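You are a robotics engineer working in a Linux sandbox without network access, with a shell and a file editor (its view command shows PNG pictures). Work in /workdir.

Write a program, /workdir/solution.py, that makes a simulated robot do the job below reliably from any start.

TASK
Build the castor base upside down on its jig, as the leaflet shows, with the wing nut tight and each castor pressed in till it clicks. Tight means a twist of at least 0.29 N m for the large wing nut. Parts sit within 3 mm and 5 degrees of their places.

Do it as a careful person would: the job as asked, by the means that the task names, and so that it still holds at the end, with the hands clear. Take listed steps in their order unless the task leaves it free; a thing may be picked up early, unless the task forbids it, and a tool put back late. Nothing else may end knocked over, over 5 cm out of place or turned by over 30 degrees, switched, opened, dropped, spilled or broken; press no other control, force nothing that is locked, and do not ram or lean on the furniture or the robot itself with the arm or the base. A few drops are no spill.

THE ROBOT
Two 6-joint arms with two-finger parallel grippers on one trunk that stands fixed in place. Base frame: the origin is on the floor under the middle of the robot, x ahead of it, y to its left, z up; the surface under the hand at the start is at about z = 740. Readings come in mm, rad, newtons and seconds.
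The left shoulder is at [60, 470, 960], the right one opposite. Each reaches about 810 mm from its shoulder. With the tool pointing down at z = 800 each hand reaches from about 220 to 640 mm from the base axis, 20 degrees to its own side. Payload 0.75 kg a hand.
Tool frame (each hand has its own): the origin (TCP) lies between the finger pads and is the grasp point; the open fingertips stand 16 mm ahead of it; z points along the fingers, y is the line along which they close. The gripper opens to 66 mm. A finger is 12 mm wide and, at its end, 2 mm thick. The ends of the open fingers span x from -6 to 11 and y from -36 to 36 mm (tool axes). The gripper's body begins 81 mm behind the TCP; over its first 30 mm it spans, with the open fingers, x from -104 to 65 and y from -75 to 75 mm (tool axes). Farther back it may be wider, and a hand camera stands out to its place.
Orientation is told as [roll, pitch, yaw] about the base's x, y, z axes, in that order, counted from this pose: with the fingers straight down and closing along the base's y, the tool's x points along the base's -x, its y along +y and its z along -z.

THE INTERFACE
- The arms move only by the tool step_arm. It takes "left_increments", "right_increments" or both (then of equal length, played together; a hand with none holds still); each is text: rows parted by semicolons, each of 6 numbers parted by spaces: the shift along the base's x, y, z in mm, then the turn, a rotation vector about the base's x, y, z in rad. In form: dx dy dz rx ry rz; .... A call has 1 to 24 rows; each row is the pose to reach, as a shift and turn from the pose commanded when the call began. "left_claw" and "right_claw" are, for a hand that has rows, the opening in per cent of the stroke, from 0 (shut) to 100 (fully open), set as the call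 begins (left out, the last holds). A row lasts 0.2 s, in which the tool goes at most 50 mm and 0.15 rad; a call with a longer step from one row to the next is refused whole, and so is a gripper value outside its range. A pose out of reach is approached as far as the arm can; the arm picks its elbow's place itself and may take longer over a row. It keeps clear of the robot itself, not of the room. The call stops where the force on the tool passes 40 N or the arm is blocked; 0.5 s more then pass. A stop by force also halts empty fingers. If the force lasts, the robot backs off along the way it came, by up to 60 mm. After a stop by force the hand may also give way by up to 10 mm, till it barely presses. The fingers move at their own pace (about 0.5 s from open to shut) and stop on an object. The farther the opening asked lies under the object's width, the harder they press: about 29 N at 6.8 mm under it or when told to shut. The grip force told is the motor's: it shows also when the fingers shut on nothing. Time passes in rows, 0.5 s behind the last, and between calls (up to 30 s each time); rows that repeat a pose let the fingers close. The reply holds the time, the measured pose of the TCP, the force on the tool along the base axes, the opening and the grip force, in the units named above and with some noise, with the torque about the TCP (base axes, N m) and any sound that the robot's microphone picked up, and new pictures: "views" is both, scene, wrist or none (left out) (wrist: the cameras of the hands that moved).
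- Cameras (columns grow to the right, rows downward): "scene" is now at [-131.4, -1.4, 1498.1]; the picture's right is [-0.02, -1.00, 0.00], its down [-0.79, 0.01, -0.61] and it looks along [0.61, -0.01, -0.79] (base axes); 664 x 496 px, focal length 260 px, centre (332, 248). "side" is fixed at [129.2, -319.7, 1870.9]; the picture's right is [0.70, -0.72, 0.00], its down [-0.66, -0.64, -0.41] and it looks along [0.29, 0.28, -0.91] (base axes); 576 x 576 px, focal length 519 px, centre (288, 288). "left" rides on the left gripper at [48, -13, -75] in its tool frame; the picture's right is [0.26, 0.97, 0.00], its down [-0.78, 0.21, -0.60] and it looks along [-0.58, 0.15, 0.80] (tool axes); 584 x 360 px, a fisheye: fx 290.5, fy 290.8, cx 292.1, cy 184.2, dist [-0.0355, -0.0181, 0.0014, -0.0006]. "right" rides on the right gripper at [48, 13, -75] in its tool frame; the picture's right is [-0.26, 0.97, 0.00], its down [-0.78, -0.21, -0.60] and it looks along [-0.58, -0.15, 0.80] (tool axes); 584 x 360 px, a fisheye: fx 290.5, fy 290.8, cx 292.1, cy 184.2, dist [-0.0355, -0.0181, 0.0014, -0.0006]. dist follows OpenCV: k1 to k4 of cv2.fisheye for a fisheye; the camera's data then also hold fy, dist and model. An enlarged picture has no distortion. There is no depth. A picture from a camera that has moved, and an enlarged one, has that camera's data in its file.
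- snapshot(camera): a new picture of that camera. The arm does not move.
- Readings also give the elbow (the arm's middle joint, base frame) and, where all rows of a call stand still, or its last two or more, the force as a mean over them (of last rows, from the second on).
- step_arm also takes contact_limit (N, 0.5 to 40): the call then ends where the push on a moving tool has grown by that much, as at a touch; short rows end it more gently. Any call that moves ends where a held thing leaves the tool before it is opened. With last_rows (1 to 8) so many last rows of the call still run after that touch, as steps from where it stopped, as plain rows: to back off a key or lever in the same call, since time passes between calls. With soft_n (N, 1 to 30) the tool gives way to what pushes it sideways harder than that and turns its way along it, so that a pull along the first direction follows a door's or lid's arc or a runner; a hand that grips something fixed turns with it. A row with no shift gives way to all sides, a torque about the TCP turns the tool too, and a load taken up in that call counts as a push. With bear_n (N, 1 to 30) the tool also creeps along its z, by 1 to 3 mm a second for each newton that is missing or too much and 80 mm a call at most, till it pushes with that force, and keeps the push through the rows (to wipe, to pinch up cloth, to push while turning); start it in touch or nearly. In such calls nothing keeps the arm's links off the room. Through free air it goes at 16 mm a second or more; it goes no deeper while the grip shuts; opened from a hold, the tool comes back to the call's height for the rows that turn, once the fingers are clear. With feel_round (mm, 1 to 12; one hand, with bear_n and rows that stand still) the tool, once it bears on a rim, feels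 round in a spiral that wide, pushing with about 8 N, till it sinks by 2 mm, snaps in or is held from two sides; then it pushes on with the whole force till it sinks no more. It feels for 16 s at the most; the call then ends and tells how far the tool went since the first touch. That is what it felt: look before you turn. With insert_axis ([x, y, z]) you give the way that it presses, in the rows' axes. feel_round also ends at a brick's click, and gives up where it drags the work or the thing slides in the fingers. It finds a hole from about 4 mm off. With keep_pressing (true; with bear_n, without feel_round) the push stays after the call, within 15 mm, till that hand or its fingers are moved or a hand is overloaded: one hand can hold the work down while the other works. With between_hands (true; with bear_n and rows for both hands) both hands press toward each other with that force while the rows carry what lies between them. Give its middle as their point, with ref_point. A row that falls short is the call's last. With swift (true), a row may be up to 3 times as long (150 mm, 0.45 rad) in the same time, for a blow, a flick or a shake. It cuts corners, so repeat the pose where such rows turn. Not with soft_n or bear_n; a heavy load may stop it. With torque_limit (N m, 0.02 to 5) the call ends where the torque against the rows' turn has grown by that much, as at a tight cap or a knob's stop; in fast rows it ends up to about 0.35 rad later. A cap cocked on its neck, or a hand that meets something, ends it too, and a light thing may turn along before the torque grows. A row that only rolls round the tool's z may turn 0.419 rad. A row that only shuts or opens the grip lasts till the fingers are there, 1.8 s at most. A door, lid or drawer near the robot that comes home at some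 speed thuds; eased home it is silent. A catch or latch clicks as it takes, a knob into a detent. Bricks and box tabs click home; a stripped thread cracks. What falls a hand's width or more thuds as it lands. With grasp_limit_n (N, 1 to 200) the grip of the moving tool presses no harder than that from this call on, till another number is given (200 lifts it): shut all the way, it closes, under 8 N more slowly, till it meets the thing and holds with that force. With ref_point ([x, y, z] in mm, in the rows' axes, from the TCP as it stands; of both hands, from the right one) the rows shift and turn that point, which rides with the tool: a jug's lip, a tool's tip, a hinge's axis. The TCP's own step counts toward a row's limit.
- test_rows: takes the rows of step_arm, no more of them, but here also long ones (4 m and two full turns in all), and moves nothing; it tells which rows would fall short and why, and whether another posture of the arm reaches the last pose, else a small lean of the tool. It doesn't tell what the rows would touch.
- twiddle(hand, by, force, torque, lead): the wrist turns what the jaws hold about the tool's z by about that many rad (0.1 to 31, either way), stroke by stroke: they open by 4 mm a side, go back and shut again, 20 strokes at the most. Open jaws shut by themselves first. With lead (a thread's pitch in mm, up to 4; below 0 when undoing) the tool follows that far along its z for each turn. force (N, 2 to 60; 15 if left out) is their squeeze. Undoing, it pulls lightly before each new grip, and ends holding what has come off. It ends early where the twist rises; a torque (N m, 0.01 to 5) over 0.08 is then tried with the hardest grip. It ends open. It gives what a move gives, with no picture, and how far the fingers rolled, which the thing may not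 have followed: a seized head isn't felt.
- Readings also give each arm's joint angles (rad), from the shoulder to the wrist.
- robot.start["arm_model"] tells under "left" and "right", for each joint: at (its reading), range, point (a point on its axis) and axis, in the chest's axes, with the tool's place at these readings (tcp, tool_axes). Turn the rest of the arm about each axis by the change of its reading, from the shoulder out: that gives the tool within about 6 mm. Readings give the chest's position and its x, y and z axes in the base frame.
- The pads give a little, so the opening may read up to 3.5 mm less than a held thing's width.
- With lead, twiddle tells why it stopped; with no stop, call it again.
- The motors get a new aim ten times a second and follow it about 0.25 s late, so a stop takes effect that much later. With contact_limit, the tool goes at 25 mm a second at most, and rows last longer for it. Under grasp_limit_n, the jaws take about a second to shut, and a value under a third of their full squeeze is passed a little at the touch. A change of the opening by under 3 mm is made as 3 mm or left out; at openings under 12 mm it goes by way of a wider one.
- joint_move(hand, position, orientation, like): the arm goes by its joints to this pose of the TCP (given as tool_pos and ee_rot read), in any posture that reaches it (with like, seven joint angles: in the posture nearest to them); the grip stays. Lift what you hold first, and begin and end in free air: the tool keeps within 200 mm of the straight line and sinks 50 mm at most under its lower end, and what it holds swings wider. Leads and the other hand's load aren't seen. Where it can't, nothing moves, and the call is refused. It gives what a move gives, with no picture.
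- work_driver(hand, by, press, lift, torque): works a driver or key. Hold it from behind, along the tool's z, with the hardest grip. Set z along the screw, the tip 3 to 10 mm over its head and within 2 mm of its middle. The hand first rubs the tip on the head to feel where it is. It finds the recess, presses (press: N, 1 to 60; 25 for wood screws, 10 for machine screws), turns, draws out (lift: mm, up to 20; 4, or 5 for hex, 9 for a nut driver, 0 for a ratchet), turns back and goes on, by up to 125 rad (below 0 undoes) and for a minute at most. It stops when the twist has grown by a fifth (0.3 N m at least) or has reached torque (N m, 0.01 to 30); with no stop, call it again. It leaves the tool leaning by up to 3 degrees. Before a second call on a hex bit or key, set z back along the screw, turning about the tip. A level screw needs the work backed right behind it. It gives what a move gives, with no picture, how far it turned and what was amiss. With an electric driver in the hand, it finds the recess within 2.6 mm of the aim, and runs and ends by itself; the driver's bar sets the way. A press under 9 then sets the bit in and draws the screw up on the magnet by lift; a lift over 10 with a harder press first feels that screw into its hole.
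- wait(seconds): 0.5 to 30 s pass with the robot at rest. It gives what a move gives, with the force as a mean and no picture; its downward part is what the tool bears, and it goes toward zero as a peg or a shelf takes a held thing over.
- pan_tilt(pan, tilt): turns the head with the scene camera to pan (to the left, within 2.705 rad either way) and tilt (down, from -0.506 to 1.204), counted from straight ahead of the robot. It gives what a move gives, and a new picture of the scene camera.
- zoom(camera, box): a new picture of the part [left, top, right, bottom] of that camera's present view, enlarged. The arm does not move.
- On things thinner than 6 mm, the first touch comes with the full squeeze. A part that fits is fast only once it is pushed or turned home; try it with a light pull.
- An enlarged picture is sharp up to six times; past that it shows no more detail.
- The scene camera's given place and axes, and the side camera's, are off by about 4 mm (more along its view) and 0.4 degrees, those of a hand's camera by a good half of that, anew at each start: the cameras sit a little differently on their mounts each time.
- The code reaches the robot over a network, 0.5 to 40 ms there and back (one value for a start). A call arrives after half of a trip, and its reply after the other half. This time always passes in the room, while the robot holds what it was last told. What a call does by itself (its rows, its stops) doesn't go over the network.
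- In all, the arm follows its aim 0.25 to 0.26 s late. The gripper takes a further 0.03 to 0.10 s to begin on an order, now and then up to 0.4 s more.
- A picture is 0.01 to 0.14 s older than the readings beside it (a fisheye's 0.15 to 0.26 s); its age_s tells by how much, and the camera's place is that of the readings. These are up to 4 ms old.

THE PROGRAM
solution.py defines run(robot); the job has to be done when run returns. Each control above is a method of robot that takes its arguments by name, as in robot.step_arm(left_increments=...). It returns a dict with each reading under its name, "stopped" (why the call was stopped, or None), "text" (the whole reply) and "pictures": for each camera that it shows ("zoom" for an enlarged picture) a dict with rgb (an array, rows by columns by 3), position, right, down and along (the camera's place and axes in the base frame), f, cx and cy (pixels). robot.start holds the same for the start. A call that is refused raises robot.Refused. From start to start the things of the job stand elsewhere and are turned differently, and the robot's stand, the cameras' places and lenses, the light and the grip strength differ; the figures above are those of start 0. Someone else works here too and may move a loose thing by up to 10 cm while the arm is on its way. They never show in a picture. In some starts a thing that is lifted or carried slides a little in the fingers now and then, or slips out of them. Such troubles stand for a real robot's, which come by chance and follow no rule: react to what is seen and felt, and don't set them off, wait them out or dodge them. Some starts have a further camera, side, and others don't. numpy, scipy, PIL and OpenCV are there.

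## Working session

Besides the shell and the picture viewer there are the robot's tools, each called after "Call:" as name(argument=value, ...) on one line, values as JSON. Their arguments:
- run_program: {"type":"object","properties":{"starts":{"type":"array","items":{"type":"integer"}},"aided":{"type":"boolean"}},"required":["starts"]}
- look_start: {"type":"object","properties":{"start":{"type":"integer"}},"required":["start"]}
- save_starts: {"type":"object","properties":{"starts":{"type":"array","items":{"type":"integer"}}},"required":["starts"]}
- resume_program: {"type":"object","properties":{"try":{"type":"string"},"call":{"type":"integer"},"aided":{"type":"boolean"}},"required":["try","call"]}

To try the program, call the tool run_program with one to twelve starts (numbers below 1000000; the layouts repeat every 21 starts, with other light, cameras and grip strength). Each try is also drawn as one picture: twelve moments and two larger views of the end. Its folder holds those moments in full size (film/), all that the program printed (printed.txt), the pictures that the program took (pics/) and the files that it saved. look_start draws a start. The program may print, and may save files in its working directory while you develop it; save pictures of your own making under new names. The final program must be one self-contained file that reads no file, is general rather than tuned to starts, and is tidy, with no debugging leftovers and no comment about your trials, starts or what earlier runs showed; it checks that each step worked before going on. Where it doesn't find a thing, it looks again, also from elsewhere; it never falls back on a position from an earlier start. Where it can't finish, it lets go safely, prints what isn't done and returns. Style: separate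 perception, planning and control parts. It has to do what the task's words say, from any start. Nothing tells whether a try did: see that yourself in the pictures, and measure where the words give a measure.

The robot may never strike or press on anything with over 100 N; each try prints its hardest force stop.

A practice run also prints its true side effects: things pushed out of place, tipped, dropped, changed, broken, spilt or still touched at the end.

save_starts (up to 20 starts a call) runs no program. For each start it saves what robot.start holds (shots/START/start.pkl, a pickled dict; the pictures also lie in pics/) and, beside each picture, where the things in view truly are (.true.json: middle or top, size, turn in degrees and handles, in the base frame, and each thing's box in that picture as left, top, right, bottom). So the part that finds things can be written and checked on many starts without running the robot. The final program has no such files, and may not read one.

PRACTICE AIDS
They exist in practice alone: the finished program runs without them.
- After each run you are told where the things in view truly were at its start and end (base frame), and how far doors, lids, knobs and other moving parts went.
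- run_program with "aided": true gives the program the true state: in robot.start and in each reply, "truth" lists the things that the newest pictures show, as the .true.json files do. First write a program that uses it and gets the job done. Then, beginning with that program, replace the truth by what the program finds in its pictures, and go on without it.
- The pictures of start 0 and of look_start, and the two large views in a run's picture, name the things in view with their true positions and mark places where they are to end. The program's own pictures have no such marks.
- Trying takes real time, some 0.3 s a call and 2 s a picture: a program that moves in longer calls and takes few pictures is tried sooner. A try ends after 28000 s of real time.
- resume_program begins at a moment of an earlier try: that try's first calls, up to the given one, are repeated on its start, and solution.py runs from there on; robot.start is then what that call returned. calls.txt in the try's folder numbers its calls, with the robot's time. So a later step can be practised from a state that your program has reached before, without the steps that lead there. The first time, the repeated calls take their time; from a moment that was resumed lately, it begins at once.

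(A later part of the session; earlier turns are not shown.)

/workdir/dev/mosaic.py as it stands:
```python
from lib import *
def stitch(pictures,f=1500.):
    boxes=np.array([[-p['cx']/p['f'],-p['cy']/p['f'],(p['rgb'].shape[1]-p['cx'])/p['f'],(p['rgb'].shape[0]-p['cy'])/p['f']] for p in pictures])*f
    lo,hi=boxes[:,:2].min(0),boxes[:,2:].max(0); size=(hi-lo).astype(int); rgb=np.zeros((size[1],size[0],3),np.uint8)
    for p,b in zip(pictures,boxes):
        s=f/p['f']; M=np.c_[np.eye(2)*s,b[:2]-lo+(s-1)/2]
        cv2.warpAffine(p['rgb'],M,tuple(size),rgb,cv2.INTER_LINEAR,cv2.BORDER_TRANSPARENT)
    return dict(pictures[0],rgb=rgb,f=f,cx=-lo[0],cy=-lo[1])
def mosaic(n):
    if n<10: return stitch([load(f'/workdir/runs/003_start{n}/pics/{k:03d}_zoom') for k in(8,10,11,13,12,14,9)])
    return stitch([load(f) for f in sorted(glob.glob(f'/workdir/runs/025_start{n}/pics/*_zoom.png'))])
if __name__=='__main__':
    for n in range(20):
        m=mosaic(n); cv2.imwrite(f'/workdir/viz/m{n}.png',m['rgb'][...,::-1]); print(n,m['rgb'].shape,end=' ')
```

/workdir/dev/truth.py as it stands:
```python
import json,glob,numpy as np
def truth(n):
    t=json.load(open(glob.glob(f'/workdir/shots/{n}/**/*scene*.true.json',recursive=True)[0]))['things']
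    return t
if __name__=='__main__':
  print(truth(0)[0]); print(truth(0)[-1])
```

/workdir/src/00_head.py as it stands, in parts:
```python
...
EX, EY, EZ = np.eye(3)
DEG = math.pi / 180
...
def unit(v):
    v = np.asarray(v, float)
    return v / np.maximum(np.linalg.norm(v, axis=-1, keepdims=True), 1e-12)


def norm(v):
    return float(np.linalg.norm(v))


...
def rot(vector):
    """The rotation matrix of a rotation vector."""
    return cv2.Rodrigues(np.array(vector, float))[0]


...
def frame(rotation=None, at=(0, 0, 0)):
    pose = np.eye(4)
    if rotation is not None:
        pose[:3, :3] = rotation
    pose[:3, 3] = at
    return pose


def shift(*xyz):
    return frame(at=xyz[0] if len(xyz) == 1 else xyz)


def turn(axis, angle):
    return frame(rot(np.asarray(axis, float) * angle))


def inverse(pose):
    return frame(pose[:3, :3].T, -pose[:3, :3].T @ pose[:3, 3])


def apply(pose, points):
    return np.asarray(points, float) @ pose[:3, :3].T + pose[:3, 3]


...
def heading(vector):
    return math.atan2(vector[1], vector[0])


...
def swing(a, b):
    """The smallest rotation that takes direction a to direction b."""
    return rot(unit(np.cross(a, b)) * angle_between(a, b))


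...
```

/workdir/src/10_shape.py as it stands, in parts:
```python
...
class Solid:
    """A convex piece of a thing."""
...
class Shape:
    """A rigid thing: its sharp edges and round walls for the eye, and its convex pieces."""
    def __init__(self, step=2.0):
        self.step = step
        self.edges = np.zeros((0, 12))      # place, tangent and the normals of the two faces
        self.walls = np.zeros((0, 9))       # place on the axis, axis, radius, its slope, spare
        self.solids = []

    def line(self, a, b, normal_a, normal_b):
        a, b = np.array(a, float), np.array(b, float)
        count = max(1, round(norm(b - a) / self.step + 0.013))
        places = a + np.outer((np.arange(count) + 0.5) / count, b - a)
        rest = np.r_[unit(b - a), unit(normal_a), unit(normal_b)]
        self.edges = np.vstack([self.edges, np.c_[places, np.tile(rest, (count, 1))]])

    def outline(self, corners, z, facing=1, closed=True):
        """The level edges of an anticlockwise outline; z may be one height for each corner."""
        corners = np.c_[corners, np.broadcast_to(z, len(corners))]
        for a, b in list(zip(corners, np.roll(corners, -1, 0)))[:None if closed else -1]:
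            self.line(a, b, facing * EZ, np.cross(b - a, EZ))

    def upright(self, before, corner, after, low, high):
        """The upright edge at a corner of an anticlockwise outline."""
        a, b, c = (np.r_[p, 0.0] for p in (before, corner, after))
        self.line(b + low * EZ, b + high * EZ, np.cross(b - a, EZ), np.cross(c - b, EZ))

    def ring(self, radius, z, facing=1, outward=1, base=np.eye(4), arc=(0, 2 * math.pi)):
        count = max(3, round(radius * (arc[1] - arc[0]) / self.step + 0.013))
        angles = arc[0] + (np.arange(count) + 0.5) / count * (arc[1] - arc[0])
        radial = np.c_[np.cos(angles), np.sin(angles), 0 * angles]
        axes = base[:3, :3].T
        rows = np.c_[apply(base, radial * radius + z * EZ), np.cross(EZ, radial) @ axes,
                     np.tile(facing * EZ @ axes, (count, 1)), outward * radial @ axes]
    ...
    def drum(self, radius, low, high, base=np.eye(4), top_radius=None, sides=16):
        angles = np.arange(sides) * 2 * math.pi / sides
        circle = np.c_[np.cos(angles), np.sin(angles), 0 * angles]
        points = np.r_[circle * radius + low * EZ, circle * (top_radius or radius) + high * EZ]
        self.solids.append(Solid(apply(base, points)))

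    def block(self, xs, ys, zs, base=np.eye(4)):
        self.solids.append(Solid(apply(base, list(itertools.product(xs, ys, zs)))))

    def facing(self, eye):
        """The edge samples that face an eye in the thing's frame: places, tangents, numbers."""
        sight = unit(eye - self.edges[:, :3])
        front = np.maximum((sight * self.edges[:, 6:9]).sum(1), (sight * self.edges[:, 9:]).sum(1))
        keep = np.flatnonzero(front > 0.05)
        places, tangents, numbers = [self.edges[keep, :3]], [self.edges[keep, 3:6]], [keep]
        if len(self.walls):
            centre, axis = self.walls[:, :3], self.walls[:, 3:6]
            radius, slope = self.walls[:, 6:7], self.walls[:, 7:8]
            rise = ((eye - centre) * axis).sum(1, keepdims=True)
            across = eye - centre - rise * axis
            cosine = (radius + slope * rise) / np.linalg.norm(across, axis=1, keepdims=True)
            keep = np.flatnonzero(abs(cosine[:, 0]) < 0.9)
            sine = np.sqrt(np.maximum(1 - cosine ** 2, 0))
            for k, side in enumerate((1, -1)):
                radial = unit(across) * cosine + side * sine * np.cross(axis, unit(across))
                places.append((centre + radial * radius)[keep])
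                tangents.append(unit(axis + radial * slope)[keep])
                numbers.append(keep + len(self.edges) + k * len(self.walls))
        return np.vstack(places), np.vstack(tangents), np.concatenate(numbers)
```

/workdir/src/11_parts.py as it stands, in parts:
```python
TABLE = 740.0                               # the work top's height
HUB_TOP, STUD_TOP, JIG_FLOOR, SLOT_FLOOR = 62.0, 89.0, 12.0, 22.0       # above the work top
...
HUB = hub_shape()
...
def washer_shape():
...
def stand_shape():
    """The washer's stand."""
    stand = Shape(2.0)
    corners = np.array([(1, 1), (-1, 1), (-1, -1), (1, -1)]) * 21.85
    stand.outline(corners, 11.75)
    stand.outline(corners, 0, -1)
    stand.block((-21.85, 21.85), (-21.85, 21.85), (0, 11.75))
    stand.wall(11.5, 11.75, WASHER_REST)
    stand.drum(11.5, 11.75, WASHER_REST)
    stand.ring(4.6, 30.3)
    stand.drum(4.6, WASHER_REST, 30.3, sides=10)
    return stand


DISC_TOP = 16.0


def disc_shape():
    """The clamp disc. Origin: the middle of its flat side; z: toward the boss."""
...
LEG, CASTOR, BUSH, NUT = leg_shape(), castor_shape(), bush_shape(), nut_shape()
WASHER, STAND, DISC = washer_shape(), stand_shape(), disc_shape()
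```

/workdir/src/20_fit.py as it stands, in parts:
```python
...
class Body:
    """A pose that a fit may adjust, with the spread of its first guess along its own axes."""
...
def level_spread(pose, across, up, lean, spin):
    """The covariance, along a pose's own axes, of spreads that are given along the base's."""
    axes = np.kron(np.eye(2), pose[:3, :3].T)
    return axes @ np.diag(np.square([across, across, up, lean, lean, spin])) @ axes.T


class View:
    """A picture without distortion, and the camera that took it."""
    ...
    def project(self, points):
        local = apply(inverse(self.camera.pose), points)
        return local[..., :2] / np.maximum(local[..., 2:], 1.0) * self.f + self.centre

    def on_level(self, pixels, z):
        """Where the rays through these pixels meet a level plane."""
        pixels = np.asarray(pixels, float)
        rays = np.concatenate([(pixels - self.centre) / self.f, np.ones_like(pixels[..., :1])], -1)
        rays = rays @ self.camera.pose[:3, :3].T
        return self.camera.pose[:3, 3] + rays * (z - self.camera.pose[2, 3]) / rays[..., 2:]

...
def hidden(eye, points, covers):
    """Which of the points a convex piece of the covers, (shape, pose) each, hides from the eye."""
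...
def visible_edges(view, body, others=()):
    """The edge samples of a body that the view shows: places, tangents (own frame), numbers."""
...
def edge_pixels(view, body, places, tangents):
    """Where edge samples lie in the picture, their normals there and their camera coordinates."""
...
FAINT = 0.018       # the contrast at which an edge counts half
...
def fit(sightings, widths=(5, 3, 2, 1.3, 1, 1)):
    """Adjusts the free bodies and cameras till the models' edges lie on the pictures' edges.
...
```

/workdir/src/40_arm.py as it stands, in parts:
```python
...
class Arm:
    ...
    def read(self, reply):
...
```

View /workdir/viz/a.png

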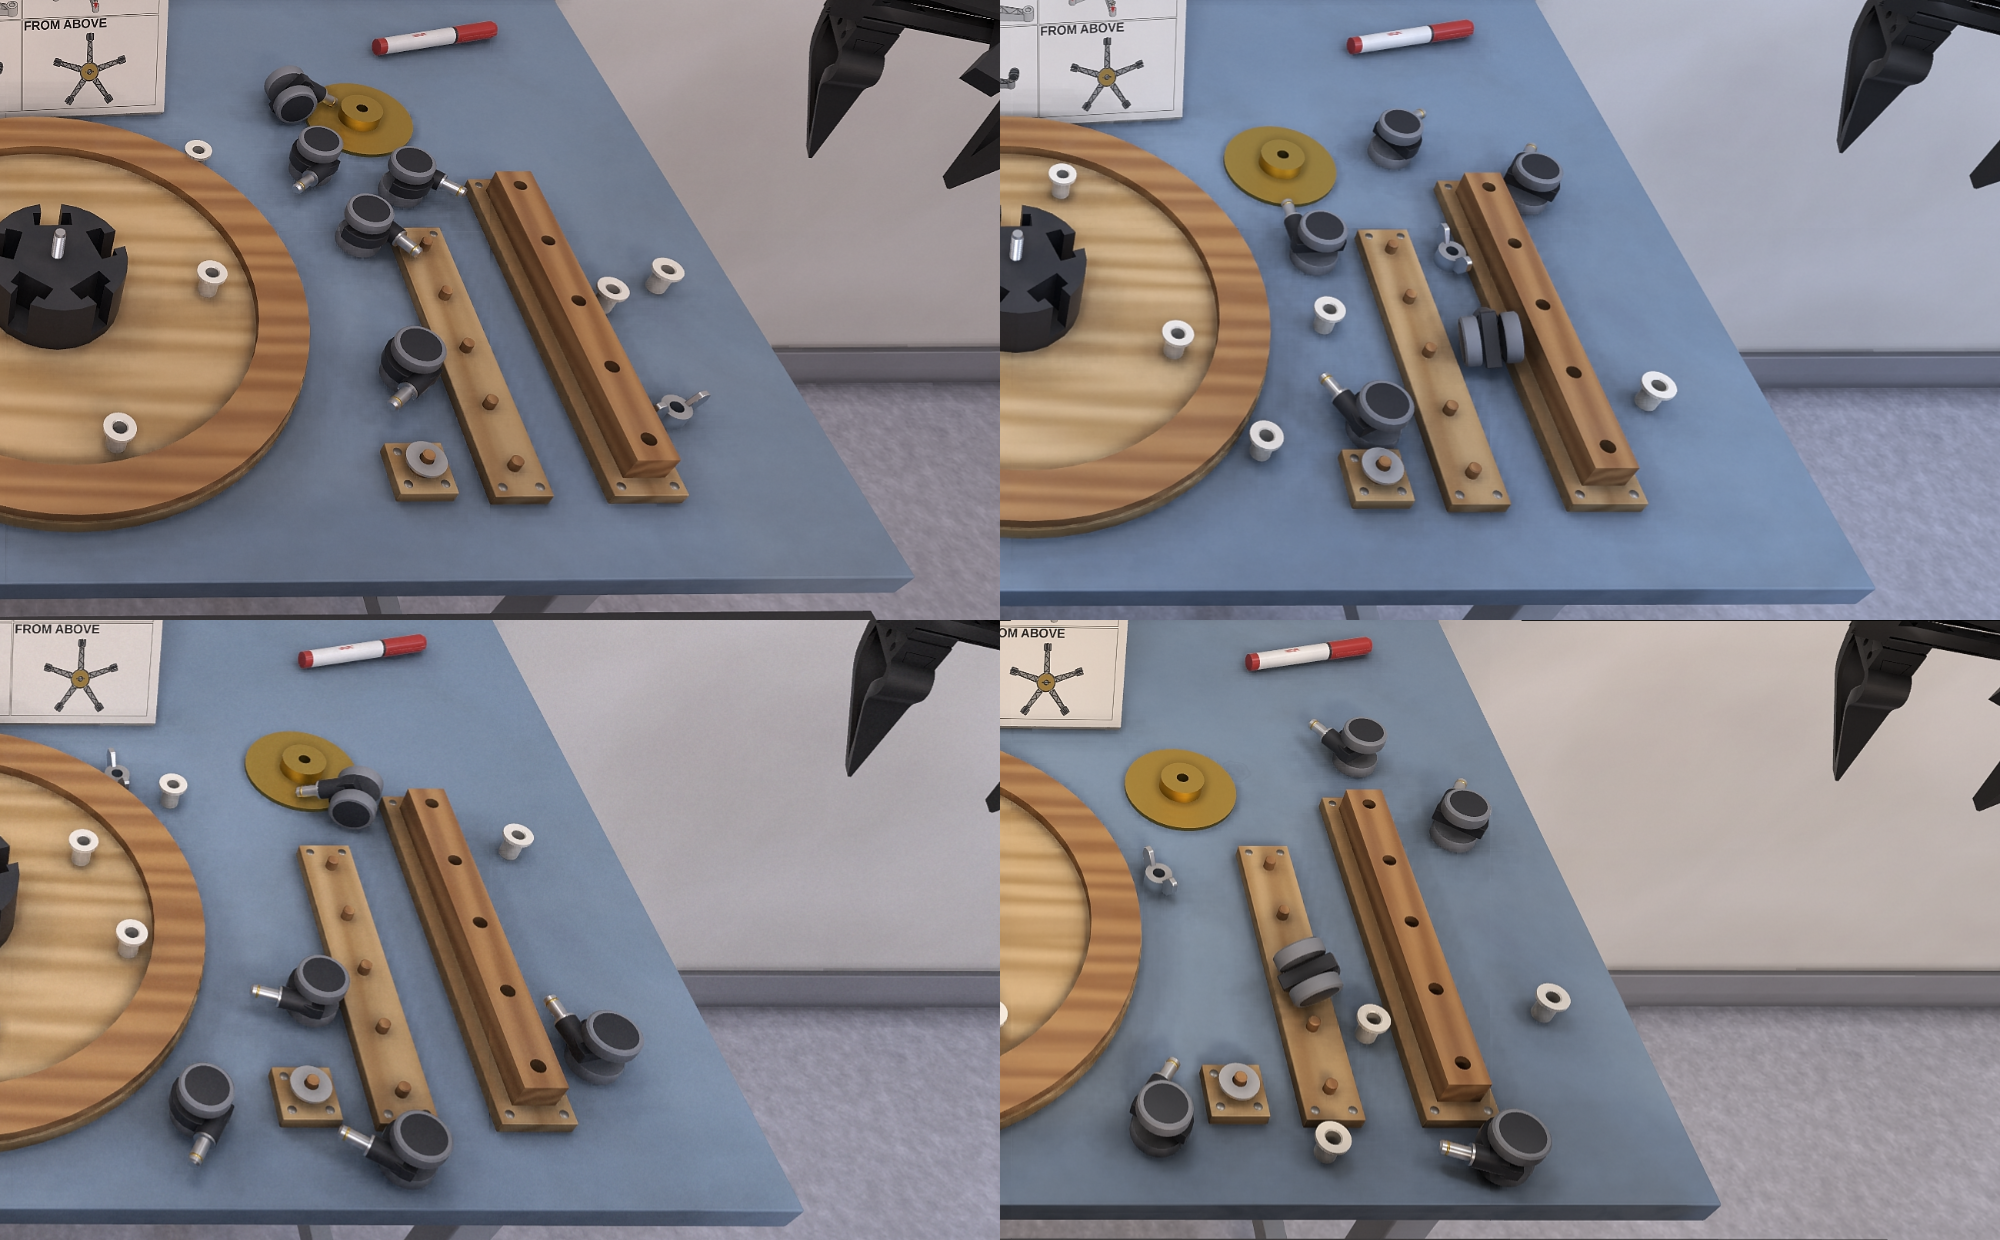

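```bash
cd /workdir; python3 - <<'EOF'
s=open('src/10_shape.py').read()
s=s.replace('''        self.solids = []

    def line(''','''        self.solids = []
        self.sketches = {}                  # samples of the edges in sight, by way of looking

    def add(self, other, pose):
        """Takes in another shape, which stands at a pose in this one's frame."""
        axes = pose[:3, :3].T
        edges, walls = other.edges, other.walls
        self.edges = np.vstack([self.edges, np.c_[
            apply(pose, edges[:, :3]), (edges[:, 3:].reshape(-1, 3) @ axes).reshape(-1, 9)]])
        self.walls = np.vstack([self.walls, np.c_[
            apply(pose, walls[:, :3]), walls[:, 3:6] @ axes, walls[:, 6:]]])
        self.solids += [Solid(apply(pose, solid.points)) for solid in other.solids]

    @property
    def points(self):
        return np.vstack([solid.points for solid in self.solids])

    @property
    def middle(self):
        return (self.points.min(0) + self.points.max(0)) / 2

    def corners(self, margin):
        return np.array(list(itertools.product(*zip(self.points.min(0) - margin,
                                                    self.points.max(0) + margin))))

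    def line(''')
s=s.replace('''    def facing(self, eye):''','''    def board(self, half_length, half_width, low, high, base=np.eye(4)):
        """A plain block with its edges."""
        corners = np.array([(1, 1), (-1, 1), (-1, -1), (1, -1)]) * [half_length, half_width]
        corners += base[:2, 3]
        self.outline(corners, high)
        self.outline(corners, low, -1)
        self.block((-half_length, half_length), (-half_width, half_width), (low, high), base)

    def facing(self, eye):''')
open('src/10_shape.py','w').write(s)
s=open('src/11_parts.py').read()
s=s.replace('''    corners = np.array([(1, 1), (-1, 1), (-1, -1), (1, -1)]) * 21.85
    stand.outline(corners, 11.75)
    stand.outline(corners, 0, -1)
    stand.block((-21.85, 21.85), (-21.85, 21.85), (0, 11.75))
''','''    stand.board(21.85, 21.85, 0, 11.75)
''')
s=s.replace('''DISC_TOP = 16.0
''','''def peg_board_shape():
    board = Shape(4.0)
    board.board(135.4, 21.85, 0, 11.7)
    for k in range(-2, 3):
        board.ring(4.6, 21.4, base=shift(55.2 * k, 0, 0))
        board.drum(4.6, 11.7, 21.4, shift(55.2 * k, 0, 0), sides=8)
    return board


def rack_shape():
    rack = Shape(4.0)
    rack.board(165.6, 28, 0, 11.5)
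    rack.board(150.8, 16, 11.5, 35)
    for k in range(-2, 3):
        rack.ring(5.6, 35, outward=-1, base=shift(66.3 * k, 0, 0))
    return rack


def jig_shape():
    """The jig's floor and rim as an obstacle; its edges are part of the hub's shape."""
    jig = Shape()
    jig.drum(215.6, 0, JIG_FLOOR, sides=40)
    for k in range(24):
        jig.block((172.4, 213.7), (-26, 26), (0, 21.7), turn(EZ, k * 15 * DEG))
    return jig


DISC_TOP = 16.0
''')
s=s.replace("WASHER, STAND, DISC = washer_shape(), stand_shape(), disc_shape()","WASHER, STAND, DISC = washer_shape(), stand_shape(), disc_shape()\nPEG_BOARD, RACK, JIG = peg_board_shape(), rack_shape(), jig_shape()")
open('src/11_parts.py','w').write(s)
EOF
cat > src/22_search.py <<'EOF'


BINS, SAMPLES, NEUTRAL = 8, 64, 80      # edge directions; samples of a sketch; a hidden edge's score


def sketch(shape, eye):
    """A fixed number of the edge samples that an eye in the shape's frame sees."""
    centre = shape.middle
    key = (*(unit(eye - centre) * 7).round(), round(math.log(norm(eye - centre))))
    if key not in shape.sketches:
        places, tangents, _ = shape.facing(eye)
        seen = np.flatnonzero(~hidden(eye, places, [(shape, np.eye(4))]))
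        chosen = seen[np.linspace(0, len(seen) - 1, SAMPLES).astype(int)]
        shape.sketches[key] = np.c_[places[chosen], tangents[chosen]]
    return shape.sketches[key]


def silhouette(view, bodies, grow=0):
    """The pixels that the bodies cover."""
    mask = np.zeros(view.size[::-1], np.uint8)
    for body in bodies:
        for solid in body.shape.solids:
            outline = cv2.convexHull(view.project(apply(body.pose, solid.points)).round().astype(np.int32))
            cv2.fillConvexPoly(mask, outline, 1)
            if grow:
                cv2.polylines(mask, [outline], True, 1, 2 * grow)
    return mask > 0


class EdgeMap:
    """How well each pixel of a view lies on an edge, for each direction that the edge may have."""

    def __init__(self, view, slack):
        self.view, self.slack = view, slack
        tensor = view.tensor(1.2)
        layers = []
        for angle in np.arange(BINS) * math.pi / BINS:
            x, y = math.cos(angle), math.sin(angle)
            mix = np.array([[4 * x * x - 3, 8 * x * y, 4 * y * y - 3]], np.float32)
            energy = np.maximum(cv2.transform(tensor, mix), 0)
            layer = (energy / (energy + (1.6 * FAINT) ** 2) * 255).astype(np.uint8)
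            layers.append(cv2.dilate(layer, cv2.getStructuringElement(cv2.MORPH_ELLIPSE, (2 * slack + 1,) * 2)))
        self.layers = np.array(layers)

    def erase(self, body, whole):
        """Takes out what a found body accounts for: all that it covers, or just its own edges."""
        if whole:
            self.layers[:, silhouette(self.view, [body], self.slack + 1)] = NEUTRAL
            return
        places, tangents, _ = visible_edges(self.view, body)
        pixels, normals, local = edge_pixels(self.view, body, places, tangents)
        along = normals[:, ::-1] * [1, -1] * self.view.f / local[:, 2:] * body.shape.step * 0.6
        strokes = np.stack([pixels - along, pixels + along], 1).round().astype(np.int32)
        for k, layer in enumerate(self.layers):
            near = abs(normals @ [math.cos(k * math.pi / BINS), math.sin(k * math.pi / BINS)]) > 0.8
            mask = cv2.polylines(np.zeros_like(layer), strokes[near], False, 1, 2 * self.slack + 4)
            np.minimum(layer, NEUTRAL, out=layer, where=mask > 0)

    def scores(self, shape, poses, offsets):
        """How well the shape matches at each pose (rows) when shifted by each offset (pixels)."""
        view, (width, height) = self.view, self.view.size
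        relative = inverse(view.camera.pose) @ poses
        eyes = -np.einsum("tab,ta->tb", relative[:, :3, :3], relative[:, :3, 3])
        samples = np.array([sketch(shape, eye) for eye in eyes])
        axes = relative[:, :3, :3].transpose(0, 2, 1)
        local, along = samples[..., :3] @ axes + relative[:, None, :3, 3], samples[..., 3:] @ axes
        flat = local[..., :2] / local[..., 2:]
        way = along[..., :2] - flat * along[..., 2:]
        bins = (np.arctan2(way[..., 0], -way[..., 1]) / math.pi * BINS).round().astype(int) % BINS
        pixels = (flat * view.f + view.centre).round().astype(int)
        low = pixels.min((0, 1)) + offsets.min(0)
        size = pixels.max((0, 1)) + offsets.max(0) - low + 1
        window = np.full((BINS, size[1], size[0]), NEUTRAL, np.uint8)
        a, b = np.clip(low, 0, [width, height]), np.clip(low + size, 0, [width, height])
        window[:, a[1] - low[1]:b[1] - low[1], a[0] - low[0]:b[0] - low[0]] = (
            self.layers[:, a[1]:b[1], a[0]:b[0]])
        starts = ((bins * size[1] + pixels[..., 1] - low[1]) * size[0] + pixels[..., 0] - low[0])
        steps, window = offsets[:, 1] * size[0] + offsets[:, 0], window.ravel()
        return np.array([window.take(start[:, None] + steps).sum(0, np.uint16)
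                         for start in starts]) / (255.0 * SAMPLES)

    def search(self, shape, rests, region, level=TABLE, least=0.45):
        """The poses that match best, each with its score, with the shape's middle in a region.

        rests are the poses that the shape may have over the origin of its support.
        """
        view, middle, found = self.view, shape.middle, []
        middles = rests[:, :3, :3] @ middle + rests[:, :3, 3]
        height, stride = level + middles[:, 2].mean(), self.slack + 1
        rows, columns = np.nonzero(region[::stride, ::stride])
        spots = np.c_[columns, rows] * stride
        tiles = spots // round(0.1 * view.f)
        for tile in np.unique(tiles, axis=0):
            own = spots[(tiles == tile).all(1)]
            anchor = own.mean(0).round().astype(int)
            poses = rests.copy()
            poses[:, :3, 3] += view.on_level(anchor, height) - middles
            scores = self.scores(shape, poses, own - anchor)
            best, which = scores.max(0), scores.argmax(0)
            for _ in range(4):
                k = best.argmax()
                if best[k] < least:
                    break
                pose = rests[which[k]].copy()
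                pose[:3, 3] += view.on_level(own[k], level + middles[which[k], 2]) - middles[which[k]]
                found.append((best[k], pose))
                best[np.linalg.norm(own - own[k], axis=1) < 5 * stride] = 0
        return sorted(found, key=lambda pair: -pair[0])


def resting(shape, ups, turns, symmetry=1):
    """The poses of a shape on a level support: each of its directions in ups on top, at each turn."""
    poses = []
    for up in ups:
        up = unit(up)
        level = swing(up, EZ) if up[2] > -0.999 else rot(EX * math.pi)
        height = -(shape.points @ up).min()
        poses += [frame(rot(EZ * k * 2 * math.pi / turns / symmetry) @ level, height * EZ) for k in range(turns)]
    return np.array(poses)
EOF
cat > dev/d1.py <<'EOF'
from mosaic import *
from truth import truth
np.set_printoptions(precision=1,suppress=True,linewidth=170)
def region_of(v,xs,ys,z):
    m=np.zeros(v.size[::-1],np.uint8); cv2.fillConvexPoly(m,cv2.convexHull(v.project(np.array([(x,y,z) for x in xs for y in ys])).astype(np.int32)),1); return m>0
for n in map(int,sys.argv[1:]):
    t0=time.time(); v=View(mosaic(n)); E=EdgeMap(v,4); t1=time.time()
    c=E.search(HUB,resting(HUB,[EZ],6,5),region_of(v,(380,680),(-260,160),785))
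    hub=Body(c[0][1],level_spread(c[0][1],8,.3,.002,.2),HUB); fit([(v,[hub])],(8,5,3,2,1.3,1,1)); t2=time.time()
    v.camera=Body(v.camera.pose,[4,4,6,.007,.007,.007]); hub.spread=None; fit([(v,[hub])],(3,2,1.3,1,1))
    w=np.array([x for x in truth(n) if 'washer' in x['name']][0]['centre'])+[170,265,0]
    print(n,'hub',[round(s,2) for s,_ in c[:3]],hub.pose[:2,3]-w[:2],round(heading(hub.pose[:,0])/DEG,1),round(hub.support,2),'%.1f %.1f'%(t1-t0,t2-t1),end=' ')
    R=region_of(v,hub.pose[0,3]+np.array([-260,200]),hub.pose[1,3]+np.array([-560,-220]),752)
    for name,S,rests in(('rack',RACK,resting(RACK,[EZ],60,2)),('pegs',PEG_BOARD,resting(PEG_BOARD,[EZ],60,2)),('stand',STAND,resting(STAND,[EZ],8,4))):
        t=time.time(); c=E.search(S,rests,R); b=Body(c[0][1],level_spread(c[0][1],5,.3,.002,.1),S); fit([(v,[b])],(5,3,2,1.3,1,1)); E.erase(b,False)
        print(name,[round(float(s),2) for s,_ in c[:2]],b.pose[:2,3]-hub.pose[:2,3],round(b.support,2),'%.1f'%(time.time()-t),end=' ')
    print()
EOF
cd dev; python3 d1.py 0 4 10 11 12 16 19 | sed 's/np.float64//g'
```

```text
0 hub [(0.59), (0.59), (0.51)] [-1.   7.5] 72.2 0.81 0.8 0.5 rack [0.88, 0.8] [ -31.9 -429.9] 0.75 0.2 pegs [0.93, 0.78] [ -63.6 -337.6] 0.74 0.2 stand [0.91, 0.74] [-173.5 -267.4] 0.77 0.1 
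4 hub [(0.89), (0.52), (0.49)] [2.2 2. ] 0.3 0.8 0.7 0.4 rack [0.86, 0.83] [ -24.9 -430. ] 0.35 0.2 pegs [0.84, 0.75] [ -68.7 -333.5] 0.66 0.2 stand [0.89, 0.8] [-174.5 -266.1] 0.72 0.1 
10 hub [(0.71), (0.49), (0.49)] [13.6  2.4] 0.0 0.81 0.4 0.2 rack [0.87, 0.76] [ -31.5 -430.6] 0.76 0.2 pegs [0.89, 0.77] [ -68.7 -336.3] 0.72 0.2 stand [0.91, 0.85] [-177.4 -265.1] 0.75 0.0 
11 hub [(0.68), (0.52), (0.49)] [-1.9  6.3] 0.7 0.69 0.4 0.3 rack [0.95, 0.8] [ -20.5 -430.5] 0.83 0.2 pegs [0.87, 0.73] [ -47.9 -337.6] 0.74 0.2 stand [0.92, 0.81] [-158.5 -267.9] 0.76 0.0 
12 hub [(0.78), (0.5), (0.48)] [-0.5 -4.7] 0.0 0.82 0.4 0.2 rack [0.91, 0.78] [ -29.4 -430.7] 0.77 0.1 pegs [0.83, 0.77] [ -55.2 -334.8] 0.81 0.1 stand [0.9, 0.87] [-167.4 -264.4] 0.75 0.0 
16 hub [(0.87), (0.49), (0.49)] [-0.6  1.5] -0.2 0.81 0.4 0.2 rack [0.87, 0.8] [ -27.9 -431.9] 0.83 0.1 pegs [0.83, 0.82] [ -61.4 -336.1] 0.7 0.1 stand [0.92, 0.86] [-173.7 -265.4] 0.76 0.0 
19 hub [(0.8), (0.53), (0.49)] [3.9 2.6] -0.0 0.82 0.4 0.2 rack [0.93, 0.83] [ -30.5 -430.3] 0.82 0.1 pegs [0.82, 0.76] [ -62.  -337.1] 0.73 0.1 stand [0.92, 0.79] [-172.5 -264.8] 0.76 0.0 
```

```bash
cd /workdir; ls -la src dev; wc -l src/*.py dev/*.py
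```

```text
dev:
total 324
drwxr-xr-x  2 agent agent   4096 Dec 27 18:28 .
drwxr-xr-x 10 agent agent   4096 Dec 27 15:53 ..
-rw-r--r--  1 agent agent   2188 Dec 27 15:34 base.py
-rw-r--r--  1 agent agent 112552 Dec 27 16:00 cal.pkl
-rw-r--r--  1 agent agent    440 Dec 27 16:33 cam0.pkl
-rw-r--r--  1 agent agent    278 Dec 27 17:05 castor0.pkl
-rw-r--r--  1 agent agent   1486 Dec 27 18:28 d1.py
-rw-r--r--  1 agent agent   1716 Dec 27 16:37 dbg.py
-rw-r--r--  1 agent agent   2790 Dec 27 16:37 e_1.py
-rw-r--r--  1 agent agent   2254 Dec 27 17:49 e_10.py
-rw-r--r--  1 agent agent   2920 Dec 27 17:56 e_11.py
-rw-r--r--  1 agent agent   2455 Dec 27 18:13 e_12.py
-rw-r--r--  1 agent agent    537 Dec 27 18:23 e_13.py
-rw-r--r--  1 agent agent   2179 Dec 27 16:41 e_2.py
-rw-r--r--  1 agent agent   2068 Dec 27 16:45 e_3.py
-rw-r--r--  1 agent agent   1729 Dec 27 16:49 e_4.py
-rw-r--r--  1 agent agent   2172 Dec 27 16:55 e_5.py
-rw-r--r--  1 agent agent   1382 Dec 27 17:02 e_6.py
-rw-r--r--  1 agent agent   3751 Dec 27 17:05 e_7.py
-rw-r--r--  1 agent agent   2065 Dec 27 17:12 e_8.py
-rw-r--r--  1 agent agent   2604 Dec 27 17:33 e_9.py
-rw-r--r--  1 agent agent   1149 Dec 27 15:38 e_cal.py
-rw-r--r--  1 agent agent   2264 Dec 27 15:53 e_cal2.py
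-rw-r--r--  1 agent agent    551 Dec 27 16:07 e_fric.py
-rw-r--r--  1 agent agent   1838 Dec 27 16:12 e_model.py
-rw-r--r--  1 agent agent    581 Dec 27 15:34 e_survey.py
-rw-r--r--  1 agent agent   4772 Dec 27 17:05 h1.py
-rw-r--r--  1 agent agent   2042 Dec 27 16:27 leg.pkl
-rw-r--r--  1 agent agent   3268 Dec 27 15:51 lib.py
-rw-r--r--  1 agent agent   1630 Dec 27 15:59 m_cal.py
-rw-r--r--  1 agent agent   1851 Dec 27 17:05 m_castor.py
-rw-r--r--  1 agent agent   1915 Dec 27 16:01 m_err.py
-rw-r--r--  1 agent agent   2017 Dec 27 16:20 m_finger.py
-rw-r--r--  1 agent agent   1307 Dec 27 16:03 m_fric.py
-rw-r--r--  1 agent agent    489 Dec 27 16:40 m_grip.py
-rw-r--r--  1 agent agent   1764 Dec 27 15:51 m_hub.py
-rw-r--r--  1 agent agent   1485 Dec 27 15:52 m_hub2.py
-rw-r--r--  1 agent agent   2337 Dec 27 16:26 m_leg.py
-rw-r--r--  1 agent agent   1360 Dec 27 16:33 m_rack.py
-rw-r--r--  1 agent agent   1866 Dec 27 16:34 m_rack2.py
-rw-r--r--  1 agent agent   4190 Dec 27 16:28 m_small.py
-rwxr-xr-x  1 agent agent    205 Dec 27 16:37 mk.sh
-rw-r--r--  1 agent agent    949 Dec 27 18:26 mosaic.py
-rw-r--r--  1 agent agent   3183 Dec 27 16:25 old_kin.py
-rw-r--r--  1 agent agent   1967 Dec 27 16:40 sim.py
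-rwxr-xr-x  1 agent agent    442 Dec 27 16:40 t.py
-rw-r--r--  1 agent agent    588 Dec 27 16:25 t1.py
-rw-r--r--  1 agent agent   1575 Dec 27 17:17 t2.py
-rw-r--r--  1 agent agent   1760 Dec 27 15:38 tools.py
-rw-r--r--  1 agent agent    228 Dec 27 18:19 truth.py
-rw-r--r--  1 agent agent    546 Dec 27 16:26 v1.py
-rw-r--r--  1 agent agent   3611 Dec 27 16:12 xb.py

src:
total 68
drwxr-xr-x  2 agent agent  4096 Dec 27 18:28 .
drwxr-xr-x 10 agent agent  4096 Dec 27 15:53 ..
-rw-r--r--  1 agent agent  2721 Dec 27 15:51 00_head.py
-rw-r--r--  1 agent agent  6447 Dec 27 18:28 10_shape.py
-rw-r--r--  1 agent agent  8105 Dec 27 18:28 11_parts.py
-rw-r--r--  1 agent agent 10263 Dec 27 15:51 20_fit.py
-rw-r--r--  1 agent agent  6189 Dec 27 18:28 22_search.py
-rw-r--r--  1 agent agent  3942 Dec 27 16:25 25_calib.py
-rw-r--r--  1 agent agent  3479 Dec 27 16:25 30_kin.py
-rw-r--r--  1 agent agent 10030 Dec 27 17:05 40_arm.py
   107 src/00_head.py
   123 src/10_shape.py
   215 src/11_parts.py
   203 src/20_fit.py
   119 src/22_search.py
    82 src/25_calib.py
    72 src/30_kin.py
   199 src/40_arm.py
    45 dev/base.py
    17 dev/d1.py
    32 dev/dbg.py
    28 dev/e_1.py
    24 dev/e_10.py
    36 dev/e_11.py
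    28 dev/e_12.py
     8 dev/e_13.py
    24 dev/e_2.py
    25 dev/e_3.py
    20 dev/e_4.py
    27 dev/e_5.py
    16 dev/e_6.py
    39 dev/e_7.py
    22 dev/e_8.py
    27 dev/e_9.py
    20 dev/e_cal.py
    35 dev/e_cal2.py
    12 dev/e_fric.py
    30 dev/e_model.py
    18 dev/e_survey.py
    64 dev/h1.py
    57 dev/lib.py
    26 dev/m_cal.py
    25 dev/m_castor.py
    24 dev/m_err.py
    27 dev/m_finger.py
    22 dev/m_fric.py
    11 dev/m_grip.py
    28 dev/m_hub.py
    23 dev/m_hub2.py
    31 dev/m_leg.py
    21 dev/m_rack.py
    31 dev/m_rack2.py
    56 dev/m_small.py
    14 dev/mosaic.py
    66 dev/old_kin.py
    30 dev/sim.py
     9 dev/t.py
     6 dev/t1.py
    19 dev/t2.py
    33 dev/tools.py
     6 dev/truth.py
     5 dev/v1.py
    55 dev/xb.py
  2342 total
```

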